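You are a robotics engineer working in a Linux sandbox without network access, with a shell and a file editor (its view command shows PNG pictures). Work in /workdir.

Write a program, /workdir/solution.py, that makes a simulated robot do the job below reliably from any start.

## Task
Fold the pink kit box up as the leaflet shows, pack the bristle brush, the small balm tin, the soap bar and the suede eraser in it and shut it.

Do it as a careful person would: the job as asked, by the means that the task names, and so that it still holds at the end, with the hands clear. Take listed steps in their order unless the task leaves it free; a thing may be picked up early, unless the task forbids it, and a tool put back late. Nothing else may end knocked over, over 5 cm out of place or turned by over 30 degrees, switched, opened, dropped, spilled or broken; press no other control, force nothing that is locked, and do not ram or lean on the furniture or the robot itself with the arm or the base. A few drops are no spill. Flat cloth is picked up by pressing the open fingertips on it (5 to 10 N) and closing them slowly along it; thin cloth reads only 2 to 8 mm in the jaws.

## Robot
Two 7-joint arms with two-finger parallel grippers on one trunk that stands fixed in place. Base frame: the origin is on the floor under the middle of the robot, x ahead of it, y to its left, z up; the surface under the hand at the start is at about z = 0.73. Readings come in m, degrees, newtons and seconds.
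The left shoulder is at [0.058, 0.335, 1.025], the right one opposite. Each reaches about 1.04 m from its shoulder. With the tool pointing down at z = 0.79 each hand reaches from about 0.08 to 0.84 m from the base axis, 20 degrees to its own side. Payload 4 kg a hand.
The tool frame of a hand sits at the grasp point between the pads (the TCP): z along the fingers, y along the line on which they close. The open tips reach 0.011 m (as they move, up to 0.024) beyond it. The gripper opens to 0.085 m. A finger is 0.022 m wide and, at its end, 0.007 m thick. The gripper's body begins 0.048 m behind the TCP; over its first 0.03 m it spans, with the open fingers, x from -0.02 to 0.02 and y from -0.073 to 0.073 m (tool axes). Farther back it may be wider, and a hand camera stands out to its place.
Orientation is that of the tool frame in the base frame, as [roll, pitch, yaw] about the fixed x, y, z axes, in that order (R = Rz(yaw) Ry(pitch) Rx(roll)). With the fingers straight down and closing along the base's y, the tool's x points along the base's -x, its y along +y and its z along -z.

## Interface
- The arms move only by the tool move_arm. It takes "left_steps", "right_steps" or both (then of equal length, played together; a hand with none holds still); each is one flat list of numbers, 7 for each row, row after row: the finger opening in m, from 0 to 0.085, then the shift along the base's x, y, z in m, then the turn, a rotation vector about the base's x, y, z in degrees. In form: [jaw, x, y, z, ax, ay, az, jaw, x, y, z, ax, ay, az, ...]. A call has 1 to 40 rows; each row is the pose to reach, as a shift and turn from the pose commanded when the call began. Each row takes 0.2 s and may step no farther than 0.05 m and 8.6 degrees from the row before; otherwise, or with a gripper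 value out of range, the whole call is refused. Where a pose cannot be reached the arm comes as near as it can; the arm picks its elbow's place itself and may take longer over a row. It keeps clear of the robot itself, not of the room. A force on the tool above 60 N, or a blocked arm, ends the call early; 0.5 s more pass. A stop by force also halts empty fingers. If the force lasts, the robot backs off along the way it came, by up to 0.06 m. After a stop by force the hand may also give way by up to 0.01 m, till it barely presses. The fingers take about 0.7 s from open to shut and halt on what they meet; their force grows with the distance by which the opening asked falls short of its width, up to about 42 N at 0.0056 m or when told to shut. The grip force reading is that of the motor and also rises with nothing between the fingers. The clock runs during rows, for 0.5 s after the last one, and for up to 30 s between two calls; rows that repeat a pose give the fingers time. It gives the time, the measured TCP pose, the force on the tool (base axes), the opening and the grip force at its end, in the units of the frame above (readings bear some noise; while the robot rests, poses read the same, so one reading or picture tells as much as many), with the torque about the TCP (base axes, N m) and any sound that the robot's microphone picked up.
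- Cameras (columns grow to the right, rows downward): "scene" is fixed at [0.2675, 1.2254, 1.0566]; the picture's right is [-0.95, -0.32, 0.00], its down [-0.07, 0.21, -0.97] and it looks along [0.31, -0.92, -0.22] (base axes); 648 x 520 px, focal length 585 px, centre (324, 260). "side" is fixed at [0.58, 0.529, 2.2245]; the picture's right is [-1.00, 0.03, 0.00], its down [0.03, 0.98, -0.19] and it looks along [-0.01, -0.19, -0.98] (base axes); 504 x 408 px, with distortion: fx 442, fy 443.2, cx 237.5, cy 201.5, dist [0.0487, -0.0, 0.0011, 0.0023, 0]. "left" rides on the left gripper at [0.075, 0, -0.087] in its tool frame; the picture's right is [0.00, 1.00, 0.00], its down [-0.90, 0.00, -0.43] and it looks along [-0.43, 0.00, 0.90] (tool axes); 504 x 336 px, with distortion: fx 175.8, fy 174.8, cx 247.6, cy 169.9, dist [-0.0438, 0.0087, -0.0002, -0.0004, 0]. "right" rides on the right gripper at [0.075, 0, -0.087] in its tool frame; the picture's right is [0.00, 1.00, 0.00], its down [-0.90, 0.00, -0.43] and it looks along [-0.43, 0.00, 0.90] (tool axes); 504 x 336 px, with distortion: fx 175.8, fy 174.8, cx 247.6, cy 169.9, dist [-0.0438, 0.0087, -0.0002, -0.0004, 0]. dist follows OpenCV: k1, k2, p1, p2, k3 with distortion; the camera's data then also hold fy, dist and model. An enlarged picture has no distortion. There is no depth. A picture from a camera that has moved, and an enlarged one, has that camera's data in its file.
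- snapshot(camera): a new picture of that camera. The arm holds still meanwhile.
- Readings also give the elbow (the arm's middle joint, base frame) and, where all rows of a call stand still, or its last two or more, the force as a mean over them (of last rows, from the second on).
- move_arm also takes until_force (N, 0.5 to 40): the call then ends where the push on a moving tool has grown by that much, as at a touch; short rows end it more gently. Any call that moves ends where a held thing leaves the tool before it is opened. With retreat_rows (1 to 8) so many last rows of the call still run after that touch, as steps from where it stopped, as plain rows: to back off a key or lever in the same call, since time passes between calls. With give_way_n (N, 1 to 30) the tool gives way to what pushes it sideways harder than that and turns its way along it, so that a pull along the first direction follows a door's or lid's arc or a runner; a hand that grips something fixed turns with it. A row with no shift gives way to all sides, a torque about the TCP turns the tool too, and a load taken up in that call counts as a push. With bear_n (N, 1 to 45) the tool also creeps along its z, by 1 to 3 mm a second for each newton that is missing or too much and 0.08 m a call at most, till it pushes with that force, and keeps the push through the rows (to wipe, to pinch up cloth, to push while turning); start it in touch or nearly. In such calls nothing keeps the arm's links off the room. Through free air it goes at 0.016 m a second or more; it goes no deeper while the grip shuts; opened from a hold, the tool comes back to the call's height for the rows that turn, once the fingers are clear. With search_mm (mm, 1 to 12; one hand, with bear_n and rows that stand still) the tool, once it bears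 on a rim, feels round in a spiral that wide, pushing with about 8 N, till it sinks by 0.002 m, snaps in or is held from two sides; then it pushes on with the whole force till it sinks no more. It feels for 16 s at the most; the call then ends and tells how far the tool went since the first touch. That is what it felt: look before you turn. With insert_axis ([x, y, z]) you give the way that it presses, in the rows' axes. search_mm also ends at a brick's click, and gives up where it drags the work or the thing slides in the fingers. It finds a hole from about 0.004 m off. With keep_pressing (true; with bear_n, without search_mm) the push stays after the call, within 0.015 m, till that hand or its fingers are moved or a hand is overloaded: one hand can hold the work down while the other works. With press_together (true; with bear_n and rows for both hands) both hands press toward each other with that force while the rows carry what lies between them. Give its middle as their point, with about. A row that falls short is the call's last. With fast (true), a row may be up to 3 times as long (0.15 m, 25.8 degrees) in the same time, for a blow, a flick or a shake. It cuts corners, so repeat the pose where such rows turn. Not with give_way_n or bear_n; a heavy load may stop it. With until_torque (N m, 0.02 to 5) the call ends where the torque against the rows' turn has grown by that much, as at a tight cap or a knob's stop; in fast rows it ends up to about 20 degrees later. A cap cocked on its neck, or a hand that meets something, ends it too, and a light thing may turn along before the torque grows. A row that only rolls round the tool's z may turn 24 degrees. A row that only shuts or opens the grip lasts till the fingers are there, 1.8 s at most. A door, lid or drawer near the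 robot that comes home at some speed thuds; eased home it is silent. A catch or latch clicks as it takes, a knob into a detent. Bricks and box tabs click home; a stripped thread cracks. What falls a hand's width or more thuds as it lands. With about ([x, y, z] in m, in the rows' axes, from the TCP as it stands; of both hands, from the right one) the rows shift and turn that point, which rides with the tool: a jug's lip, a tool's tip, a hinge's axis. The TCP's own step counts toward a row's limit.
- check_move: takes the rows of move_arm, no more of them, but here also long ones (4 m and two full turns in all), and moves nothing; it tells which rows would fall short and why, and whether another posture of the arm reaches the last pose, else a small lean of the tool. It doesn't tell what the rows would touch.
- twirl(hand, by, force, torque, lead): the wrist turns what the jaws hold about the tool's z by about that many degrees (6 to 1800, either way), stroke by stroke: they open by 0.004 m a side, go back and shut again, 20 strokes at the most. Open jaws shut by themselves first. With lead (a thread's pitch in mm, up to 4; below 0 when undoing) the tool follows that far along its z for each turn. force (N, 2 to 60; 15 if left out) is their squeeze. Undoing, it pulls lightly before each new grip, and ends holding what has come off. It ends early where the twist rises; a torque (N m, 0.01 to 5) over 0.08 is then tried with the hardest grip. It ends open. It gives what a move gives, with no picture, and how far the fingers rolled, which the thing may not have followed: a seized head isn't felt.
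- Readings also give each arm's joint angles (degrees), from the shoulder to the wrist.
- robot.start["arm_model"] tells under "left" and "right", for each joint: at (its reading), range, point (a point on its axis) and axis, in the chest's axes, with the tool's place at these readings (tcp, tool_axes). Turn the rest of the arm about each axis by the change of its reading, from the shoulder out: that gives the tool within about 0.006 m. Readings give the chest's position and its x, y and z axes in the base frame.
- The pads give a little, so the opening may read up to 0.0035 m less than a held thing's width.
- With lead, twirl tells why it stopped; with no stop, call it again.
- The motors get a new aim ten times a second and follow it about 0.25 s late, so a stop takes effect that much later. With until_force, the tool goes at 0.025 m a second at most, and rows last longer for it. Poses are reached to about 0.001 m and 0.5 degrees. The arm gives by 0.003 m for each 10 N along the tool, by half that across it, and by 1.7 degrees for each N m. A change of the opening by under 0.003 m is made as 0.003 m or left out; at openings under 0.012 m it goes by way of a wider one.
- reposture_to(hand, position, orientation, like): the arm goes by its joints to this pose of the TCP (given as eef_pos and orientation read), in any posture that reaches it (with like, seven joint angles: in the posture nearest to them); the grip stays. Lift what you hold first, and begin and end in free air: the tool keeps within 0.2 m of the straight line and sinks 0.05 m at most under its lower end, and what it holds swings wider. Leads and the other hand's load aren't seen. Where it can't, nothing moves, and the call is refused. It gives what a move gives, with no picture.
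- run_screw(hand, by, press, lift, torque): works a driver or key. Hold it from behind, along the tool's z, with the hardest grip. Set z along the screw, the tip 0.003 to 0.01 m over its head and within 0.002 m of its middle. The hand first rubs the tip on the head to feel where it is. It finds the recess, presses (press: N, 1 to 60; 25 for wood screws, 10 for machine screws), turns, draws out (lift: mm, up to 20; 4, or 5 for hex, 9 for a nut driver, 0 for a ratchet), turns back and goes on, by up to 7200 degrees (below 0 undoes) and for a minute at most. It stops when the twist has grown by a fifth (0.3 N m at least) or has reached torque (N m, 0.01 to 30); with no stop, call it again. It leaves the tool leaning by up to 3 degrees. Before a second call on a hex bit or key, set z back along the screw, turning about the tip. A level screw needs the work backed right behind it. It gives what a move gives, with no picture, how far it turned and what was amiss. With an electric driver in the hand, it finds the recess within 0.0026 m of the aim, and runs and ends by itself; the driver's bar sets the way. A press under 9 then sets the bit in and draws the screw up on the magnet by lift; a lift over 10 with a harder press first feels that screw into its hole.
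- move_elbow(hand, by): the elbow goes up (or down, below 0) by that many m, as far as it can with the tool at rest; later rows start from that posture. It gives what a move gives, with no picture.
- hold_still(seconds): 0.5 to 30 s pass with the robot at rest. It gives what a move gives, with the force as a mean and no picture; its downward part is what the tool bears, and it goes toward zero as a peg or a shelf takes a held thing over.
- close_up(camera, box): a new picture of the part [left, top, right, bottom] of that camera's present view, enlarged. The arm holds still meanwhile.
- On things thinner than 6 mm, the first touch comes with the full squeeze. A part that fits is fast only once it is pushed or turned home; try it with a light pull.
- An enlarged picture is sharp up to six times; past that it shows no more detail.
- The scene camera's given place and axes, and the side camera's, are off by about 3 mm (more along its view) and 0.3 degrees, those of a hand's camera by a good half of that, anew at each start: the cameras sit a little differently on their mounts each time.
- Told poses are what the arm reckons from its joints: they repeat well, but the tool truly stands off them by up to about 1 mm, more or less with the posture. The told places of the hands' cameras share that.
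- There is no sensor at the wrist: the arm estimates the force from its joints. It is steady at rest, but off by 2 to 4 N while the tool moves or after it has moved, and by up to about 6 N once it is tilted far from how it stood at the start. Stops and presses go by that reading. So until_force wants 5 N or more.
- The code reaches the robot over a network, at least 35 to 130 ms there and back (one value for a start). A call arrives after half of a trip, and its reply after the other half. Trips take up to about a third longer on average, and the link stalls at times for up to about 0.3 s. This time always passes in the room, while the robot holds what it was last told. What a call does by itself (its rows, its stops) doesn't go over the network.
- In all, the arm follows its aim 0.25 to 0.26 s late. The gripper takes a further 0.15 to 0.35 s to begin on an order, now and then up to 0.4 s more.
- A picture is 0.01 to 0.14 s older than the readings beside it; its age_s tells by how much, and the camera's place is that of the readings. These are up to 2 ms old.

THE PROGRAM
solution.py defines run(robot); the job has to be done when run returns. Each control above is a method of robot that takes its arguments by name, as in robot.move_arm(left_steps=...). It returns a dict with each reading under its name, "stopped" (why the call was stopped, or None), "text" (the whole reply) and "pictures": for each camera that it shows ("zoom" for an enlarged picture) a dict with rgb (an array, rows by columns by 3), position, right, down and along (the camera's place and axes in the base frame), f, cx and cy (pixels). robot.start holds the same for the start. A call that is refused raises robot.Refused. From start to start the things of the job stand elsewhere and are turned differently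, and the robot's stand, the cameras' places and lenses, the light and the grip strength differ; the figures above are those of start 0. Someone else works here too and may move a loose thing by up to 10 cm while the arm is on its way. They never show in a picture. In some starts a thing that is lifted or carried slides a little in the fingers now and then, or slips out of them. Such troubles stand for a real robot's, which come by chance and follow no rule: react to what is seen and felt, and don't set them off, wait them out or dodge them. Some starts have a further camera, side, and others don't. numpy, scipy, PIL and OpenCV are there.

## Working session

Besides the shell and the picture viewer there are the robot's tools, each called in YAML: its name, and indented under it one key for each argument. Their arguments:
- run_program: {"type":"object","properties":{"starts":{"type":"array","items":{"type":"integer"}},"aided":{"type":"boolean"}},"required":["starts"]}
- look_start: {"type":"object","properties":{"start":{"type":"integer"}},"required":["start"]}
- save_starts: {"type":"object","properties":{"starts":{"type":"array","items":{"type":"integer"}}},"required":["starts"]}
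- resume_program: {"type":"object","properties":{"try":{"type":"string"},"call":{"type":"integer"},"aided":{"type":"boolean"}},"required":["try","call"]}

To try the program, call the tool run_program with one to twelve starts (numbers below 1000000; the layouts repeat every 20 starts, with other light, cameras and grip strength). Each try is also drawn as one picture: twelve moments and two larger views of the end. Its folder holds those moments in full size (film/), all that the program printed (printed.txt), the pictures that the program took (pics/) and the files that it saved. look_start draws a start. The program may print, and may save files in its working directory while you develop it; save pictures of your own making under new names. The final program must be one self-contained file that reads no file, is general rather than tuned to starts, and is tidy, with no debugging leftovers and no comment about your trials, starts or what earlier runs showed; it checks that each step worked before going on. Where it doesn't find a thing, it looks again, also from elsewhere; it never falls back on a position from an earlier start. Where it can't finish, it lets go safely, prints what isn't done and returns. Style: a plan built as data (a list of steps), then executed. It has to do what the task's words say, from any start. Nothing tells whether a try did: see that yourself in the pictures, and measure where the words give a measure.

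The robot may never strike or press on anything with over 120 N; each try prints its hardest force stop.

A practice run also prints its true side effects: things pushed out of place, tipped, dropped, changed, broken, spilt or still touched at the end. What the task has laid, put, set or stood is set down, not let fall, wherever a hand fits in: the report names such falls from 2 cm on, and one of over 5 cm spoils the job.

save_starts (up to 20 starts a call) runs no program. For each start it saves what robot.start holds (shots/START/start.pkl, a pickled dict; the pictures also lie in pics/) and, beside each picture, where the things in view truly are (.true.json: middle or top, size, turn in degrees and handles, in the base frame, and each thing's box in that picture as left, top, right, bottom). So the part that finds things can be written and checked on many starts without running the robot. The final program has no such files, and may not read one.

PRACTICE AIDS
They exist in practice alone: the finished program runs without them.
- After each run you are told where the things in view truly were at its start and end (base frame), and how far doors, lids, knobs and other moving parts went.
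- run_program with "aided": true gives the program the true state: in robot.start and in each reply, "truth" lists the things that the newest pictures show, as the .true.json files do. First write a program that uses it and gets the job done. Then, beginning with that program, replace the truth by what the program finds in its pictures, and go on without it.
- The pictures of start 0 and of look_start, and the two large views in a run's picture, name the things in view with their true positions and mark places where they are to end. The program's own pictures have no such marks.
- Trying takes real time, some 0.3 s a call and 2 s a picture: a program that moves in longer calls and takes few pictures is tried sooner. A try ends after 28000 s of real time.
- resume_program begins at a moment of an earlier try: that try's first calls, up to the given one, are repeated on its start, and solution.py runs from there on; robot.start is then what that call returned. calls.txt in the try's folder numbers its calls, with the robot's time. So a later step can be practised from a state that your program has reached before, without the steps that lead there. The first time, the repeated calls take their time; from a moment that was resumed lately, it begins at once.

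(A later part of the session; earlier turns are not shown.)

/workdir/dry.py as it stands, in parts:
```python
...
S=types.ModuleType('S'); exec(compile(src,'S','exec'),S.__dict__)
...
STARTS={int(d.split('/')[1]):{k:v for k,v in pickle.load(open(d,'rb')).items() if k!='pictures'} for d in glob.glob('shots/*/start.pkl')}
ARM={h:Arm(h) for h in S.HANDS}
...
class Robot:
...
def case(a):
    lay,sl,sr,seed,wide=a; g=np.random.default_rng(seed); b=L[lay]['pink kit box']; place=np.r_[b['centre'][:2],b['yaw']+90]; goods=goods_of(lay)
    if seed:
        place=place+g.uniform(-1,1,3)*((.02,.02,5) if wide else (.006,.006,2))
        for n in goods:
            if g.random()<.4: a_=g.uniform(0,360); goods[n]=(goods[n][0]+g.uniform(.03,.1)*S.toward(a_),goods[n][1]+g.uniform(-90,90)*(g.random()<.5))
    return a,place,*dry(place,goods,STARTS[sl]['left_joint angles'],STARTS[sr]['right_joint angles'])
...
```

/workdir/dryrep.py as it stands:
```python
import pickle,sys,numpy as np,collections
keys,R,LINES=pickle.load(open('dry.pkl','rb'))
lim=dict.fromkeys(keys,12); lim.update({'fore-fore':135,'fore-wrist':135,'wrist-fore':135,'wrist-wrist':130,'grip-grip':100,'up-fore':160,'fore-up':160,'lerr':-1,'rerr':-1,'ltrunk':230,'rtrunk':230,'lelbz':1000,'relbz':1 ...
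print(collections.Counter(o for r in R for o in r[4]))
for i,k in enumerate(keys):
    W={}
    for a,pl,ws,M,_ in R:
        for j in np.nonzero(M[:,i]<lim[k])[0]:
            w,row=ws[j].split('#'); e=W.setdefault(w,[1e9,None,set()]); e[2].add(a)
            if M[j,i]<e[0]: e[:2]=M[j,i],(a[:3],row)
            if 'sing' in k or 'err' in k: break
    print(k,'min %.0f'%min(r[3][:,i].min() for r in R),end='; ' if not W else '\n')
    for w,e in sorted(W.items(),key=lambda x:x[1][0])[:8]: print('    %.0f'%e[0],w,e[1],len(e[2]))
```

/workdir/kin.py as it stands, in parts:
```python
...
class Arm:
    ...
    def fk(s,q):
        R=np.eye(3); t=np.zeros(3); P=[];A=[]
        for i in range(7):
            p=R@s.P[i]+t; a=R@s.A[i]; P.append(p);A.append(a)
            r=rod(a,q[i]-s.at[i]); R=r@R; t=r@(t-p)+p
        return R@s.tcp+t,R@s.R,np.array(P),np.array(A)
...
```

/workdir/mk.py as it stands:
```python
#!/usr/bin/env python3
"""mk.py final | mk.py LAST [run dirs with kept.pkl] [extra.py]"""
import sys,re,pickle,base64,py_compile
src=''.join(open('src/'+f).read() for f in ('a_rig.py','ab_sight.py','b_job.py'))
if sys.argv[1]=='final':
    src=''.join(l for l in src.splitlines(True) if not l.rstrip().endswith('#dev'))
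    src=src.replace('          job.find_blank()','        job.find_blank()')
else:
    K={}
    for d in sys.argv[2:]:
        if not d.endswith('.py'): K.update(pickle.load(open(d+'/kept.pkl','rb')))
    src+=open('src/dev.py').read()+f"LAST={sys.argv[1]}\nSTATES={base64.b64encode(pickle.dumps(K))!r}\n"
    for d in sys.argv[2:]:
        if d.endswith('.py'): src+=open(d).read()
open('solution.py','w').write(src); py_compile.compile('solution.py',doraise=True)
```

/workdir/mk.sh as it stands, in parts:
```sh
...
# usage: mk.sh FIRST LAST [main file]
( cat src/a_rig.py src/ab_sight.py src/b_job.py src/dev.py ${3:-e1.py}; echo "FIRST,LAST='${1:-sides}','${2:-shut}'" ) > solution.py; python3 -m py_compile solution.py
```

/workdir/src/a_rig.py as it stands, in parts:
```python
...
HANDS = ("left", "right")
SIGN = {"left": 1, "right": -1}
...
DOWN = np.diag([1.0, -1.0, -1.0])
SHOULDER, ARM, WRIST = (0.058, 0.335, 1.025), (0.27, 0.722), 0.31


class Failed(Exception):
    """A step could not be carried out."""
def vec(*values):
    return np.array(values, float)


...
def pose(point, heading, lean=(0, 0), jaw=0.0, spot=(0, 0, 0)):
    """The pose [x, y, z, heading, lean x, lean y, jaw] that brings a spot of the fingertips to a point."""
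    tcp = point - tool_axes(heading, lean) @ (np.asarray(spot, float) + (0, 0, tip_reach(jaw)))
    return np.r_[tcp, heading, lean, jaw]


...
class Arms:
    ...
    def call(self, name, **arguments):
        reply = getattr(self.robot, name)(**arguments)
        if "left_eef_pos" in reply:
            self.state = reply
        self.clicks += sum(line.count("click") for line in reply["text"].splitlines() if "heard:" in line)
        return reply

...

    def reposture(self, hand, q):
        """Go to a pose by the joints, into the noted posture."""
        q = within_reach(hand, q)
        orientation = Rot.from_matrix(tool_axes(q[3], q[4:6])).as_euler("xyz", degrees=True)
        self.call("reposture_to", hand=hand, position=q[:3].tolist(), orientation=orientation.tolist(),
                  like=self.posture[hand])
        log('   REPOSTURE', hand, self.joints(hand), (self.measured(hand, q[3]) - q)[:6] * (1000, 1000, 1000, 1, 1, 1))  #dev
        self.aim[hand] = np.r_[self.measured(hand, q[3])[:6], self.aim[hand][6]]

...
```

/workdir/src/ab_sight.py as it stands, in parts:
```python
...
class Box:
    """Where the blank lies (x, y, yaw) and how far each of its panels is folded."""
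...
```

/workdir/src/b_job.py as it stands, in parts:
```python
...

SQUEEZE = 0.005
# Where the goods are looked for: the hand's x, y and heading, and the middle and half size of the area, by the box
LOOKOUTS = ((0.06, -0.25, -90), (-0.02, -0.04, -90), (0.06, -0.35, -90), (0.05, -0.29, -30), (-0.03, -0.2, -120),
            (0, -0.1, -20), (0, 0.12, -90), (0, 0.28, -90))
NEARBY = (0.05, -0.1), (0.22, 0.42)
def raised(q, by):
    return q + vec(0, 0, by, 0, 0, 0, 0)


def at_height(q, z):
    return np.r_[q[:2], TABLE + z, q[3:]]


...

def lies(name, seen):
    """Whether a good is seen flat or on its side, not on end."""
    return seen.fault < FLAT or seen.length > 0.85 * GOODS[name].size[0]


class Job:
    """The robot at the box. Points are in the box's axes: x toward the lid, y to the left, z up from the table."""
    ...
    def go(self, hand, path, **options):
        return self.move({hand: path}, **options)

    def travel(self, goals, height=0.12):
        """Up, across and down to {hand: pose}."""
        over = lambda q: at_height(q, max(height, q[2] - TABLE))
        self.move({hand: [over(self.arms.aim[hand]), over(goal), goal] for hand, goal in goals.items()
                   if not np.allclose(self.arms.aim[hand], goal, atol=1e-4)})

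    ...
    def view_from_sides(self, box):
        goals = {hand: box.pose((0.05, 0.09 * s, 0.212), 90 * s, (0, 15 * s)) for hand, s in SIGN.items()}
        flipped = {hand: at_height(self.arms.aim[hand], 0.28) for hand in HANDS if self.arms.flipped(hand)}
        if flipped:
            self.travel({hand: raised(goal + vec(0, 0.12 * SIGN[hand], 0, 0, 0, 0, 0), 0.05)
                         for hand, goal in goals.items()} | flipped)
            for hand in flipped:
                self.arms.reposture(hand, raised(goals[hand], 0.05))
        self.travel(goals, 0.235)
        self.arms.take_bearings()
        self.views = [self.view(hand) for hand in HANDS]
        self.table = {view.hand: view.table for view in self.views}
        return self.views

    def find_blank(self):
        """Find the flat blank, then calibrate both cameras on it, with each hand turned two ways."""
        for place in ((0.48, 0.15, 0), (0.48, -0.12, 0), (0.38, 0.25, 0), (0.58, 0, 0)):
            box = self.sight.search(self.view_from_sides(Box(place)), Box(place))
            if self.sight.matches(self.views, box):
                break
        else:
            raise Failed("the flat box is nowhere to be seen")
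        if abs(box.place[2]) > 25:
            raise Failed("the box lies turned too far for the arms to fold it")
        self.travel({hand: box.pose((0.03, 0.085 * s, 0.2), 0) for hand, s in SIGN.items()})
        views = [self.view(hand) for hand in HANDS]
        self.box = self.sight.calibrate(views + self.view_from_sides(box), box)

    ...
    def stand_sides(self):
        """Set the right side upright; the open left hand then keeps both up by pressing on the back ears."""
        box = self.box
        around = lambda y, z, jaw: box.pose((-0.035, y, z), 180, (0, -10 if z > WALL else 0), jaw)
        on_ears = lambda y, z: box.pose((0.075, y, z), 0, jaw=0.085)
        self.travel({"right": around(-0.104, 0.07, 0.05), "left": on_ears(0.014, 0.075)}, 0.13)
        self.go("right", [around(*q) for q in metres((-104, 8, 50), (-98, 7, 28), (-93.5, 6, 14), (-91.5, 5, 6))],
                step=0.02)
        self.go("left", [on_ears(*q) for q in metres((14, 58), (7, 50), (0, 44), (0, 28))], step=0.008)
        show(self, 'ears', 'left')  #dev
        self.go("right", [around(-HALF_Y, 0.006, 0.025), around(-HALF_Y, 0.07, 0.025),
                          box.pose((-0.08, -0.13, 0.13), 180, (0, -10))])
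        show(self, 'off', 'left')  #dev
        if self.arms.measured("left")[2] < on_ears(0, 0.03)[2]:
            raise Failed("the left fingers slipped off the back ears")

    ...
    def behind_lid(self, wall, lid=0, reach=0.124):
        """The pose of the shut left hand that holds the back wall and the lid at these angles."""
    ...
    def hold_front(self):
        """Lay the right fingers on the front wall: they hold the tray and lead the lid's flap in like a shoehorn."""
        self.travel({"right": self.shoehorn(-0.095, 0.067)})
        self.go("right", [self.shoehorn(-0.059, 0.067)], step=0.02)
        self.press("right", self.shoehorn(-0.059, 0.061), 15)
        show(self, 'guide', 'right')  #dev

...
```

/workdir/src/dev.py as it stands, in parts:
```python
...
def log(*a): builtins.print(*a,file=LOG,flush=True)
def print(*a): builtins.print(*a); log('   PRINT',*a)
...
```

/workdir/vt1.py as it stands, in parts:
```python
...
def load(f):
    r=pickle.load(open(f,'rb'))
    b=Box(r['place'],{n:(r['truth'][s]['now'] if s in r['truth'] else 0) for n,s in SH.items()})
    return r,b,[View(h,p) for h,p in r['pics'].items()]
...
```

```bash
cd /workdir && cat > t_sw.py <<'E'
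from dry import *
np.set_printoptions(precision=0,suppress=True,linewidth=200)
def swivel(h,q):
    p,R,P,A=ARM[h].fk(q); u=P[5]-P[1]; u/=np.linalg.norm(u); e=P[3]-P[1]; up=np.array([0,0,1.])-u*u[2]; up/=np.linalg.norm(up); out=np.cross(up,u)*S.SIGN[h]
    return np.degrees(np.arctan2(e@out,e@up))
def first(ql,qr):
    r=Robot(ql,qr); S.Sight=lambda:None; j=S.Job(r); j.view_from_sides(S.Box((.48,.15,0))); return r.q
if __name__=='__main__':
  for k in sorted(STARTS):
    q=first(STARTS[k]['left_joint angles'],STARTS[k]['right_joint angles'])
    print(k,*[(np.degrees(q[h]),round(swivel(h,q[h]))) for h in S.HANDS])
  for run in ('092_start226','092_start229','092_start269'):
    st,T=pickle.load(open(f'runs/{run}/trace.pkl','rb'))
    calls=[int(re.match(r'\[(\d+)',l).group(1))-2 for l in open(f'runs/{run}/log.txt') if '==' in l]
    for h in S.HANDS: print(run,h,[round(swivel(h,np.radians(r[h+'_joint angles']))) for n,_,_,_,r in T if n in calls])
E
python3 t_sw.py | sed 's/array//g'
```

```text
0 (([ 11.,  27.,  16.,  90., -24.,  67., -77.]), -7) (([  37.,   38.,    8.,   69.,  -19.,   66., -114.]), -4)
1 (([ 16.,  27.,  24.,  90., -28.,  69., -73.]), -11) (([  39.,   38.,   12.,   69.,  -22.,   67., -112.]), -7)
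2 (([ 12.,  27.,  17.,  90., -25.,  67., -76.]), -8) (([  42.,   38.,   17.,   70.,  -26.,   68., -110.]), -11)
3 (([ 20.,  28.,  29.,  90., -30.,  70., -71.]), -14) (([  43.,   38.,   19.,   70.,  -27.,   68., -109.]), -12)
4 (([ 20.,  28.,  29.,  90., -30.,  70., -71.]), -14) (([  34.,   38.,    3.,   69.,  -16.,   66., -116.]), -1)
5 (([ 21.,  28.,  31.,  90., -31.,  70., -70.]), -15) (([  52.,   41.,   38.,   70.,  -40.,   73., -102.]), -25)
6 (([ 18.,  28.,  27.,  90., -29.,  69., -72.]), -13) (([ 57.,  44.,  49.,  70., -47.,  77., -97.]), -34)
7 (([ 14.,  27.,  21.,  90., -26.,  68., -75.]), -10) (([  39.,   38.,   13.,   69.,  -23.,   67., -112.]), -8)
8 (([ 19.,  28.,  29.,  90., -30.,  70., -71.]), -14) (([  35.,   38.,    5.,   69.,  -17.,   66., -116.]), -2)
9 (([ 13.,  27.,  19.,  90., -26.,  68., -75.]), -9) (([  43.,   38.,   19.,   70.,  -27.,   68., -109.]), -12)
10 (([ 15.,  27.,  21.,  90., -27.,  68., -74.]), -10) (([  33.,   38.,    0.,   69.,  -14.,   65., -118.]), 1)
11 (([  4.,  26.,   5.,  90., -19.,  66., -81.]), -2) (([  37.,   38.,    8.,   69.,  -20.,   66., -114.]), -5)
12 (([ 15.,  27.,  22.,  90., -27.,  68., -74.]), -11) (([  33.,   38.,    1.,   69.,  -14.,   65., -117.]), 0)
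13 (([ 16.,  27.,  24.,  90., -28.,  69., -73.]), -12) (([  33.,   38.,    1.,   69.,  -14.,   65., -117.]), 0)
14 (([ 27.,  30.,  41.,  91., -36.,  73., -66.]), -21) (([  28.,   38.,   -8.,   69.,   -8.,   65., -122.]), 6)
15 (([  9.,  26.,  13.,  90., -23.,  67., -78.]), -6) (([  32.,   38.,   -1.,   69.,  -13.,   65., -118.]), 1)
16 (([  8.,  26.,  12.,  90., -22.,  67., -78.]), -5) (([  39.,   38.,   12.,   69.,  -22.,   67., -113.]), -7)
17 (([ 15.,  27.,  22.,  90., -27.,  68., -74.]), -11) (([  32.,   38.,   -1.,   69.,  -13.,   65., -118.]), 1)
18 (([ 17.,  27.,  25.,  90., -28.,  69., -73.]), -12) (([  32.,   38.,   -1.,   69.,  -13.,   65., -118.]), 1)
19 (([ 13.,  27.,  19.,  90., -25.,  68., -75.]), -9) (([  39.,   38.,   12.,   69.,  -22.,   67., -112.]), -7)
52 (([ 12.,  27.,  18.,  90., -25.,  68., -76.]), -8) (([  37.,   38.,    8.,   69.,  -19.,   66., -114.]), -4)
112 (([ 10.,  27.,  15.,  90., -23.,  67., -77.]), -7) (([  28.,   38.,   -9.,   69.,   -8.,   65., -122.]), 7)
132 (([ 19.,  28.,  28.,  90., -30.,  70., -72.]), -14) (([  49.,   40.,   32.,   70.,  -36.,   71., -104.]), -21)
209 (([ 16.,  27.,  24.,  90., -28.,  69., -73.]), -12) (([  46.,   39.,   25.,   70.,  -31.,   70., -107.]), -16)
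226 (([ 31.,  32.,  48.,  91., -39.,  75., -63.]), -26) (([  32.,   38.,   -1.,   69.,  -13.,   65., -118.]), 1)
229 (([ 20.,  28.,  30.,  90., -30.,  70., -71.]), -15) (([  38.,   38.,   11.,   69.,  -21.,   67., -113.]), -6)
249 (([ -2.,  27.,  -4.,  89., -15.,  65., -85.]), 3) (([  45.,   39.,   24.,   70.,  -30.,   69., -107.]), -15)
269 (([ 13.,  27.,  19.,  90., -25.,  68., -75.]), -9) (([  44.,   39.,   21.,   70.,  -28.,   69., -108.]), -13)
092_start226 left [-26, -25, -26, -26, -26, -25, -27, -23, -20, -19, -20, -19, -20, -19, -19, -18, -18, -17, -5, -5, -5]
092_start226 right [1, 0, 0, -1, 0, 2, 2, 2, -1, -1, 1, 0, 0, 0, -4, -6, -11, -13, 3, 5, 5]
092_start229 left [-19, -18, -20, -20, -21, -19, -22, -18, -15, -15, -11, -11, -11, -11, -6, -7, -3, 0, 5, 5, 6]
092_start229 right [-3, -4, -3, -3, -4, -1, -13, -12, -13, -14, -15, -15, -14, -15, -13, -12, -12, -12, -10, -9, -9]
092_start269 left [-12, -11, -13, -12, -13, -13, -14, -12, -9, -8, -9, -9, -10, -9, -5, -4, -1, 2, 7, 7, 7]
092_start269 right [-9, -11, -10, -9, -10, -9, -21, -19, -20, -20, -21, -22, -22, -22, -20, -20, -20, -19, -13, -10, -10]
```

```bash
cd /workdir && python3 - <<'E'
p='src/a_rig.py'; s=open(p).read()
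s=s.replace('''(0.27, 0.722), 0.31
''','''(0.27, 0.722), 0.31
# The joint angles for the first look at the table: with the elbows this far out, the arms keep clear of each other.
ELBOWS_OUT = {"left": (-5, 27, -9, 89, -13, 65, -87), "right": (29, 38, -7, 69, -9, 65, -121)}
''')
s=s.replace('''    def reposture(self, hand, q):
        """Go to a pose by the joints, into the noted posture."""''','''    def reposture(self, hand, q, like):
        """Go to a pose by the joints, into the posture that is nearest to the given one."""''')
s=s.replace('''        self.call("reposture_to", hand=hand, position=q[:3].tolist(), orientation=orientation.tolist(),
                  like=self.posture[hand])''','''        self.call("reposture_to", hand=hand, position=q[:3].tolist(), orientation=orientation.tolist(), like=list(like))''')
open(p,'w').write(s)
p='src/b_job.py'; s=open(p).read()
s=s.replace('''self.arms.reposture(hand, raised(goals[hand], 0.05))''','''self.arms.reposture(hand, raised(goals[hand], 0.05), self.arms.posture[hand])''')
s=s.replace('''        goals = {hand: box.pose((0.05, 0.09 * s, 0.212), 90 * s, (0, 15 * s)) for hand, s in SIGN.items()}
''','''        goals = side_views(box)
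''')
s=s.replace('''def lies(name, seen):''','''def side_views(box):
    """The poses from which the hands' cameras look at the box."""
    return {hand: box.pose((0.05, 0.09 * s, 0.212), 90 * s, (0, 15 * s)) for hand, s in SIGN.items()}


def lies(name, seen):''')
s=s.replace('''        for place in ((0.48, 0.15, 0), (0.48, -0.12, 0), (0.38, 0.25, 0), (0.58, 0, 0)):
''','''        self.travel(side_views(Box(SEARCH[0])), 0.235)
        for hand in HANDS:
            self.arms.reposture(hand, self.arms.aim[hand], ELBOWS_OUT[hand])
        for place in SEARCH:
''')
s=s.replace('''SQUEEZE = 0.005
''','''SQUEEZE = 0.005
# Where on the table the blank is looked for: x, y and yaw
SEARCH = (0.48, 0.15, 0), (0.48, -0.12, 0), (0.38, 0.25, 0), (0.58, 0, 0)
''')
open(p,'w').write(s)
E
cat > t_sw2.py <<'E'
from t_sw import *
from multiprocessing import Pool
q0=first(STARTS[0]['left_joint angles'],STARTS[0]['right_joint angles'])
def with_swivel(h,want):
    q=q0[h]; p,R=ARM[h].fk(q)[:2]
    for _ in range(60):
        d=swivel(h,q)-want
        if abs(d)<.1: break
        q=q.copy(); q[[0,2]]+=np.radians(np.clip(d,-3,3))*np.array([.6,1]); q,_=ARM[h].ik(q,p,R)
    return np.round(np.degrees(q))
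def f(a):
    sl,sr=a; S.ELBOWS_OUT.update(left=with_swivel('left',sl),right=with_swivel('right',sr)); M=[]; flips=0
    for lay in (9,6,7,14,1,18):
        _,_,rec,out=case((lay,0,0,0,0)); keys=list(rec[0][1]); M+=[list(m.values()) for w,m in rec if 'find_blank' not in w]; flips+=sum('REPOS' in w for w,m in rec)-2
    m=dict(zip(keys,np.min(M,0)))
    return f"{a} flips {flips} "+' '.join(f'{k}={m[k]:.0f}' for k in ('fore-fore','wrist-fore','up-fore','lj6','lj7','lj6sing','lj2sing','ltrunk','lelbz','rj6','rj7','rj6sing','rj2sing','rtrunk','relbz'))
if __name__=='__main__':
    for s in (0,5,10,15,20): print(s,with_swivel('left',s),with_swivel('right',s))
    with Pool(2) as p: print('\n'.join(p.map(f,[(-10,-7),(0,0),(5,5),(10,10),(15,15),(20,20),(10,0),(10,-10),(10,30),(30,10)],1)))
E
export OMP_NUM_THREADS=1; time python3 t_sw2.py
```

```text
0 [  1.  26.   1.  90. -17.  65. -83.] [  33.   38.    1.   69.  -15.   66. -117.]
5 [ -5.  27.  -9.  89. -12.  64. -87.] [  30.   38.   -6.   69.  -10.   65. -121.]
10 [-12.  28. -18.  89.  -7.  63. -91.] [  26.   39.  -13.   69.   -4.   64. -124.]
15 [-17.  29. -27.  89.  -2.  63. -96.] [  22.   40.  -21.   68.    1.   64. -128.]
20 [ -22.   31.  -35.   89.    3.   63. -100.] [  19.   41.  -27.   68.    7.   65. -131.]
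(-10, -7) flips 4 fore-fore=121 wrist-fore=143 up-fore=137 lj6=20 lj7=61 lj6sing=13 lj2sing=2 ltrunk=249 lelbz=1121 rj6=20 rj7=34 rj6sing=-15 rj2sing=12 rtrunk=127 relbz=1120
(0, 0) flips 4 fore-fore=130 wrist-fore=143 up-fore=177 lj6=20 lj7=52 lj6sing=13 lj2sing=3 ltrunk=295 lelbz=1118 rj6=21 rj7=30 rj6sing=-11 rj2sing=12 rtrunk=135 relbz=1123
(5, 5) flips 4 fore-fore=133 wrist-fore=143 up-fore=195 lj6=20 lj7=47 lj6sing=13 lj2sing=5 ltrunk=307 lelbz=1114 rj6=21 rj7=26 rj6sing=-9 rj2sing=12 rtrunk=142 relbz=1125
(10, 10) flips 4 fore-fore=136 wrist-fore=143 up-fore=198 lj6=19 lj7=42 lj6sing=13 lj2sing=7 ltrunk=316 lelbz=1109 rj6=21 rj7=21 rj6sing=-9 rj2sing=13 rtrunk=148 relbz=1125
(15, 15) flips 4 fore-fore=138 wrist-fore=143 up-fore=199 lj6=18 lj7=34 lj6sing=14 lj2sing=9 ltrunk=320 lelbz=1104 rj6=20 rj7=15 rj6sing=-8 rj2sing=13 rtrunk=152 relbz=1123
(20, 20) flips 4 fore-fore=140 wrist-fore=143 up-fore=200 lj6=17 lj7=27 lj6sing=14 lj2sing=12 ltrunk=320 lelbz=1099 rj6=20 rj7=11 rj6sing=-8 rj2sing=14 rtrunk=155 relbz=1115
(10, 0) flips 4 fore-fore=136 wrist-fore=143 up-fore=198 lj6=19 lj7=42 lj6sing=13 lj2sing=7 ltrunk=316 lelbz=1109 rj6=21 rj7=30 rj6sing=-11 rj2sing=12 rtrunk=135 relbz=1123
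(10, -10) flips 4 fore-fore=136 wrist-fore=143 up-fore=198 lj6=19 lj7=42 lj6sing=13 lj2sing=7 ltrunk=316 lelbz=1109 rj6=20 rj7=35 rj6sing=-17 rj2sing=13 rtrunk=124 relbz=1118
(10, 30) flips 4 fore-fore=136 wrist-fore=143 up-fore=198 lj6=19 lj7=42 lj6sing=13 lj2sing=7 ltrunk=316 lelbz=1109 rj6=18 rj7=0 rj6sing=-8 rj2sing=17 rtrunk=155 relbz=1101
(30, 10) flips 4 fore-fore=142 wrist-fore=143 up-fore=201 lj6=16 lj7=15 lj6sing=15 lj2sing=15 ltrunk=320 lelbz=1091 rj6=21 rj7=21 rj6sing=-9 rj2sing=13 rtrunk=148 relbz=1125
real	1m11.953s
user	2m21.645s
sys	0m0.157s
```

```bash
cd /workdir && export OMP_NUM_THREADS=1; sed -i "s/'rtrunk':230/'rtrunk':170/" dryrep.py; time python3 dry.py 240 2 1 && python3 dryrep.py
```

```text
Counter({'The box is folded, packed and shut.': 240})
fore-fore min 129
    129 lock_front/stand_sides:747 ((9, 15, 18), '0') 17
    129 lock_front/stand_sides:746 ((9, 15, 18), '8') 17
fore-wrist min 129
    129 lock_front/stand_sides:747 ((9, 15, 18), '0') 17
    129 lock_front/stand_sides:746 ((9, 15, 18), '8') 17
wrist-fore min 143; wrist-wrist min 115
    115 lower_lid/hold_front:1080 ((2, 249, 52), '1') 30
    118 lower_lid/hold_front:1081 ((2, 249, 52), '0') 30
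    126 lower_lid/hold_front:1079 ((2, 249, 52), '36') 17
grip-grip min 80
    80 lower_lid/hold_front:1080 ((2, 249, 52), '1') 30
    82 lower_lid/hold_front:1081 ((2, 249, 52), '0') 30
    88 lower_lid/hold_front:1079 ((2, 249, 52), '36') 30
    94 lower_lid/lower_lid:1087 ((2, 249, 52), '0') 18
up-fore min 158
    158 lower_lid/lower_lid:1087 ((9, 7, 229), '10') 1
fore-up min 266; lj1 min 102; lj2 min 47; lj3 min 97; lj4 min 4; lj5 min 110; lj6 min 18; lj7 min 14; lj6sing min 9; lj2sing min 1; lerr min -0; ltrunk min 287; lelbz min 1112; rj1 min 98; rj2 min 48; rj3 min 81; rj4 min 4
    4 pack-s/grip:1002 ((5, 7, 3), '8') 3
    4 pack-s/grip:1008 ((18, 269, 11), '0') 2
rj5 min 96; rj6 min 21; rj7 min 18; rj6sing min -12
    -3 raise_back/raise_back:864 ((6, 249, 8), '8') 156
    2 raise_back/raise_back:865 ((8, 132, 17), '0') 4
rj2sing min 1; rerr min -0; rtrunk min 115
    115 lower_lid/hold_front:1079 ((1, 12, 52), '25') 109
    131 lower_lid/hold_front:1080 ((1, 12, 52), '0') 60
    132 shut_lid/hold_front:1079 ((1, 229, 8), '37') 78
    140 shut_lid/shut_lid:1106 ((1, 229, 8), '0') 56
    142 pack-s/carry:1029 ((18, 269, 11), '5') 14
    145 lower_lid/let_go:583 ((1, 12, 52), '1') 24
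    145 lower_lid/hold_front:1081 ((1, 12, 52), '0') 24
    145 lower_lid/lower_lid:1087 ((1, 12, 52), '0') 24
relbz min 1112; 
real	4m54.576s
user	9m39.431s
sys	0m1.889s
```

View /workdir/runs/092_start226/film.png

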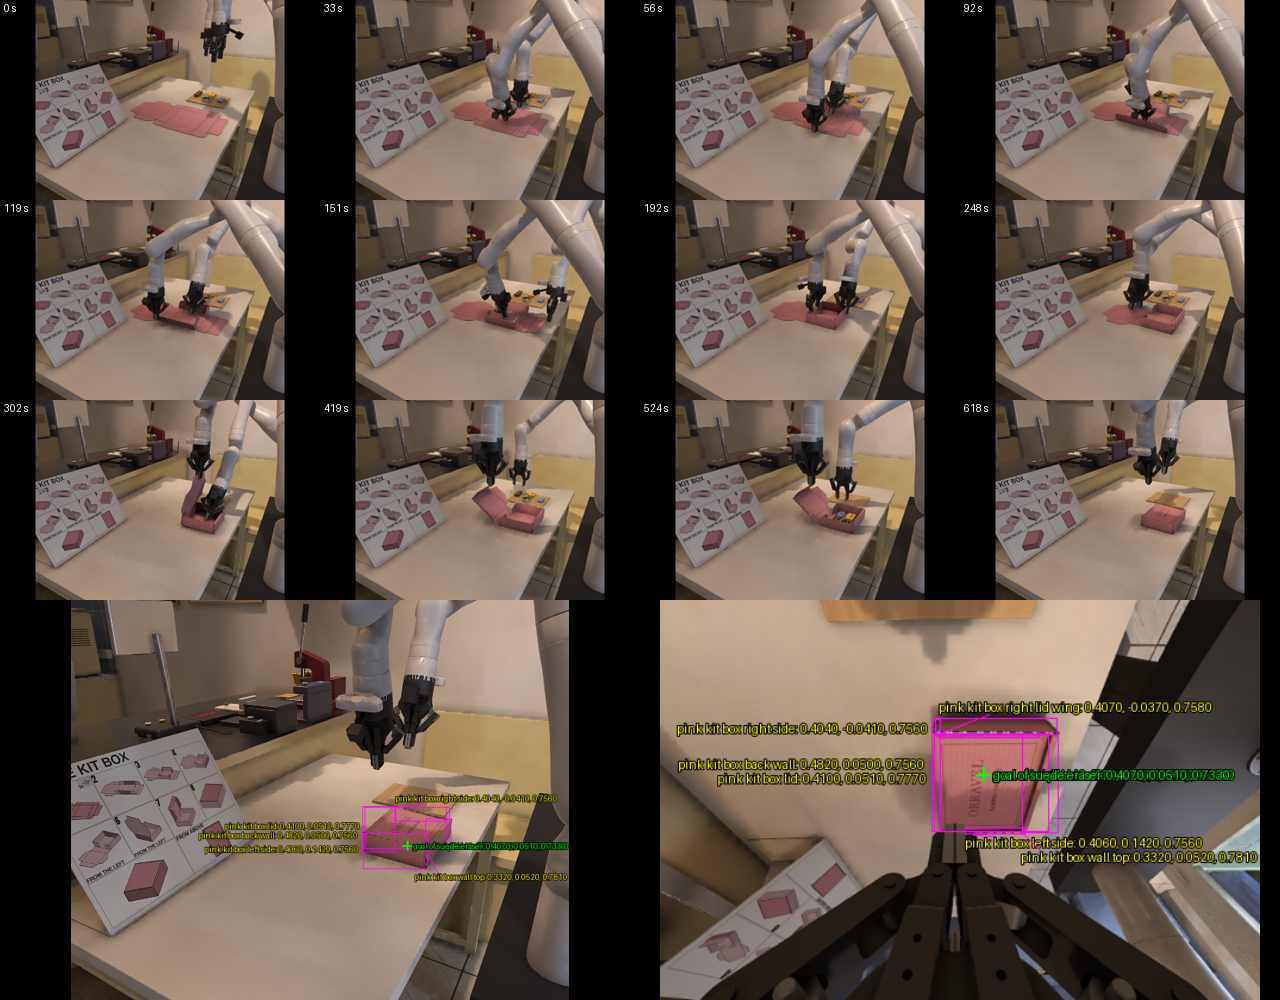

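```bash
cd /workdir && python3 - <<'E'
p='src/b_job.py'; s=open(p).read()
old='''        box = self.box
        self.hold_front()
        self.travel({"left": self.behind_lid(min(28, box.angle["back wall"])) + vec(0.008, 0, 0, 0, 0, 0, 0)}, 0.22)
'''
new='''        box = self.box
        behind = self.behind_lid(min(28, box.angle["back wall"])) + vec(0.008, 0, 0, 0, 0, 0, 0)
        self.travel({"left": at_height(behind, 0.22)}, 0.22)
        self.hold_front()
        self.go("left", [behind])
'''
assert old in s
open(p,'w').write(s.replace(old,new))
E
export OMP_NUM_THREADS=1; sed -i "s/'rtrunk':170/'rtrunk':50/" dryrep.py; python3 dry.py 48 3 1 && python3 dryrep.py; ./mk.py 99
```

```text
Counter({'The box is folded, packed and shut.': 48})
fore-fore min 103
    103 lower_lid/lower_lid:1087 ((2, 229, 6), '11') 8
    103 lower_lid/hold_front:1079 ((2, 229, 6), '0') 8
    132 lock_front/stand_sides:747 ((9, 209, 226), '0') 4
    132 lock_front/stand_sides:746 ((9, 209, 226), '8') 4
fore-wrist min 103
    103 lower_lid/lower_lid:1087 ((2, 229, 6), '11') 8
    103 lower_lid/hold_front:1079 ((2, 229, 6), '0') 8
    132 lock_front/stand_sides:747 ((9, 209, 226), '0') 4
    132 lock_front/stand_sides:746 ((9, 209, 226), '8') 4
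wrist-fore min 143; wrist-wrist min 137; grip-grip min 102; up-fore min 81
    81 lower_lid/lower_lid:1087 ((2, 229, 6), '11') 22
    81 lower_lid/hold_front:1079 ((2, 229, 6), '0') 22
fore-up min 283; lj1 min 102; lj2 min 48; lj3 min 99; lj4 min 4; lj5 min 111; lj6 min 19; lj7 min 14; lj6sing min 9; lj2sing min -0; lerr min -0; ltrunk min 289; lelbz min 1114; rj1 min 97; rj2 min 48; rj3 min 85; rj4 min 6; rj5 min 99; rj6 min 21; rj7 min 20; rj6sing min -11
    -2 raise_back/raise_back:864 ((6, 13, 4), '8') 31
    3 raise_back/raise_back:865 ((8, 112, 52), '0') 1
rj2sing min 9; rerr min -0; rtrunk min 119; relbz min 1111; 
```

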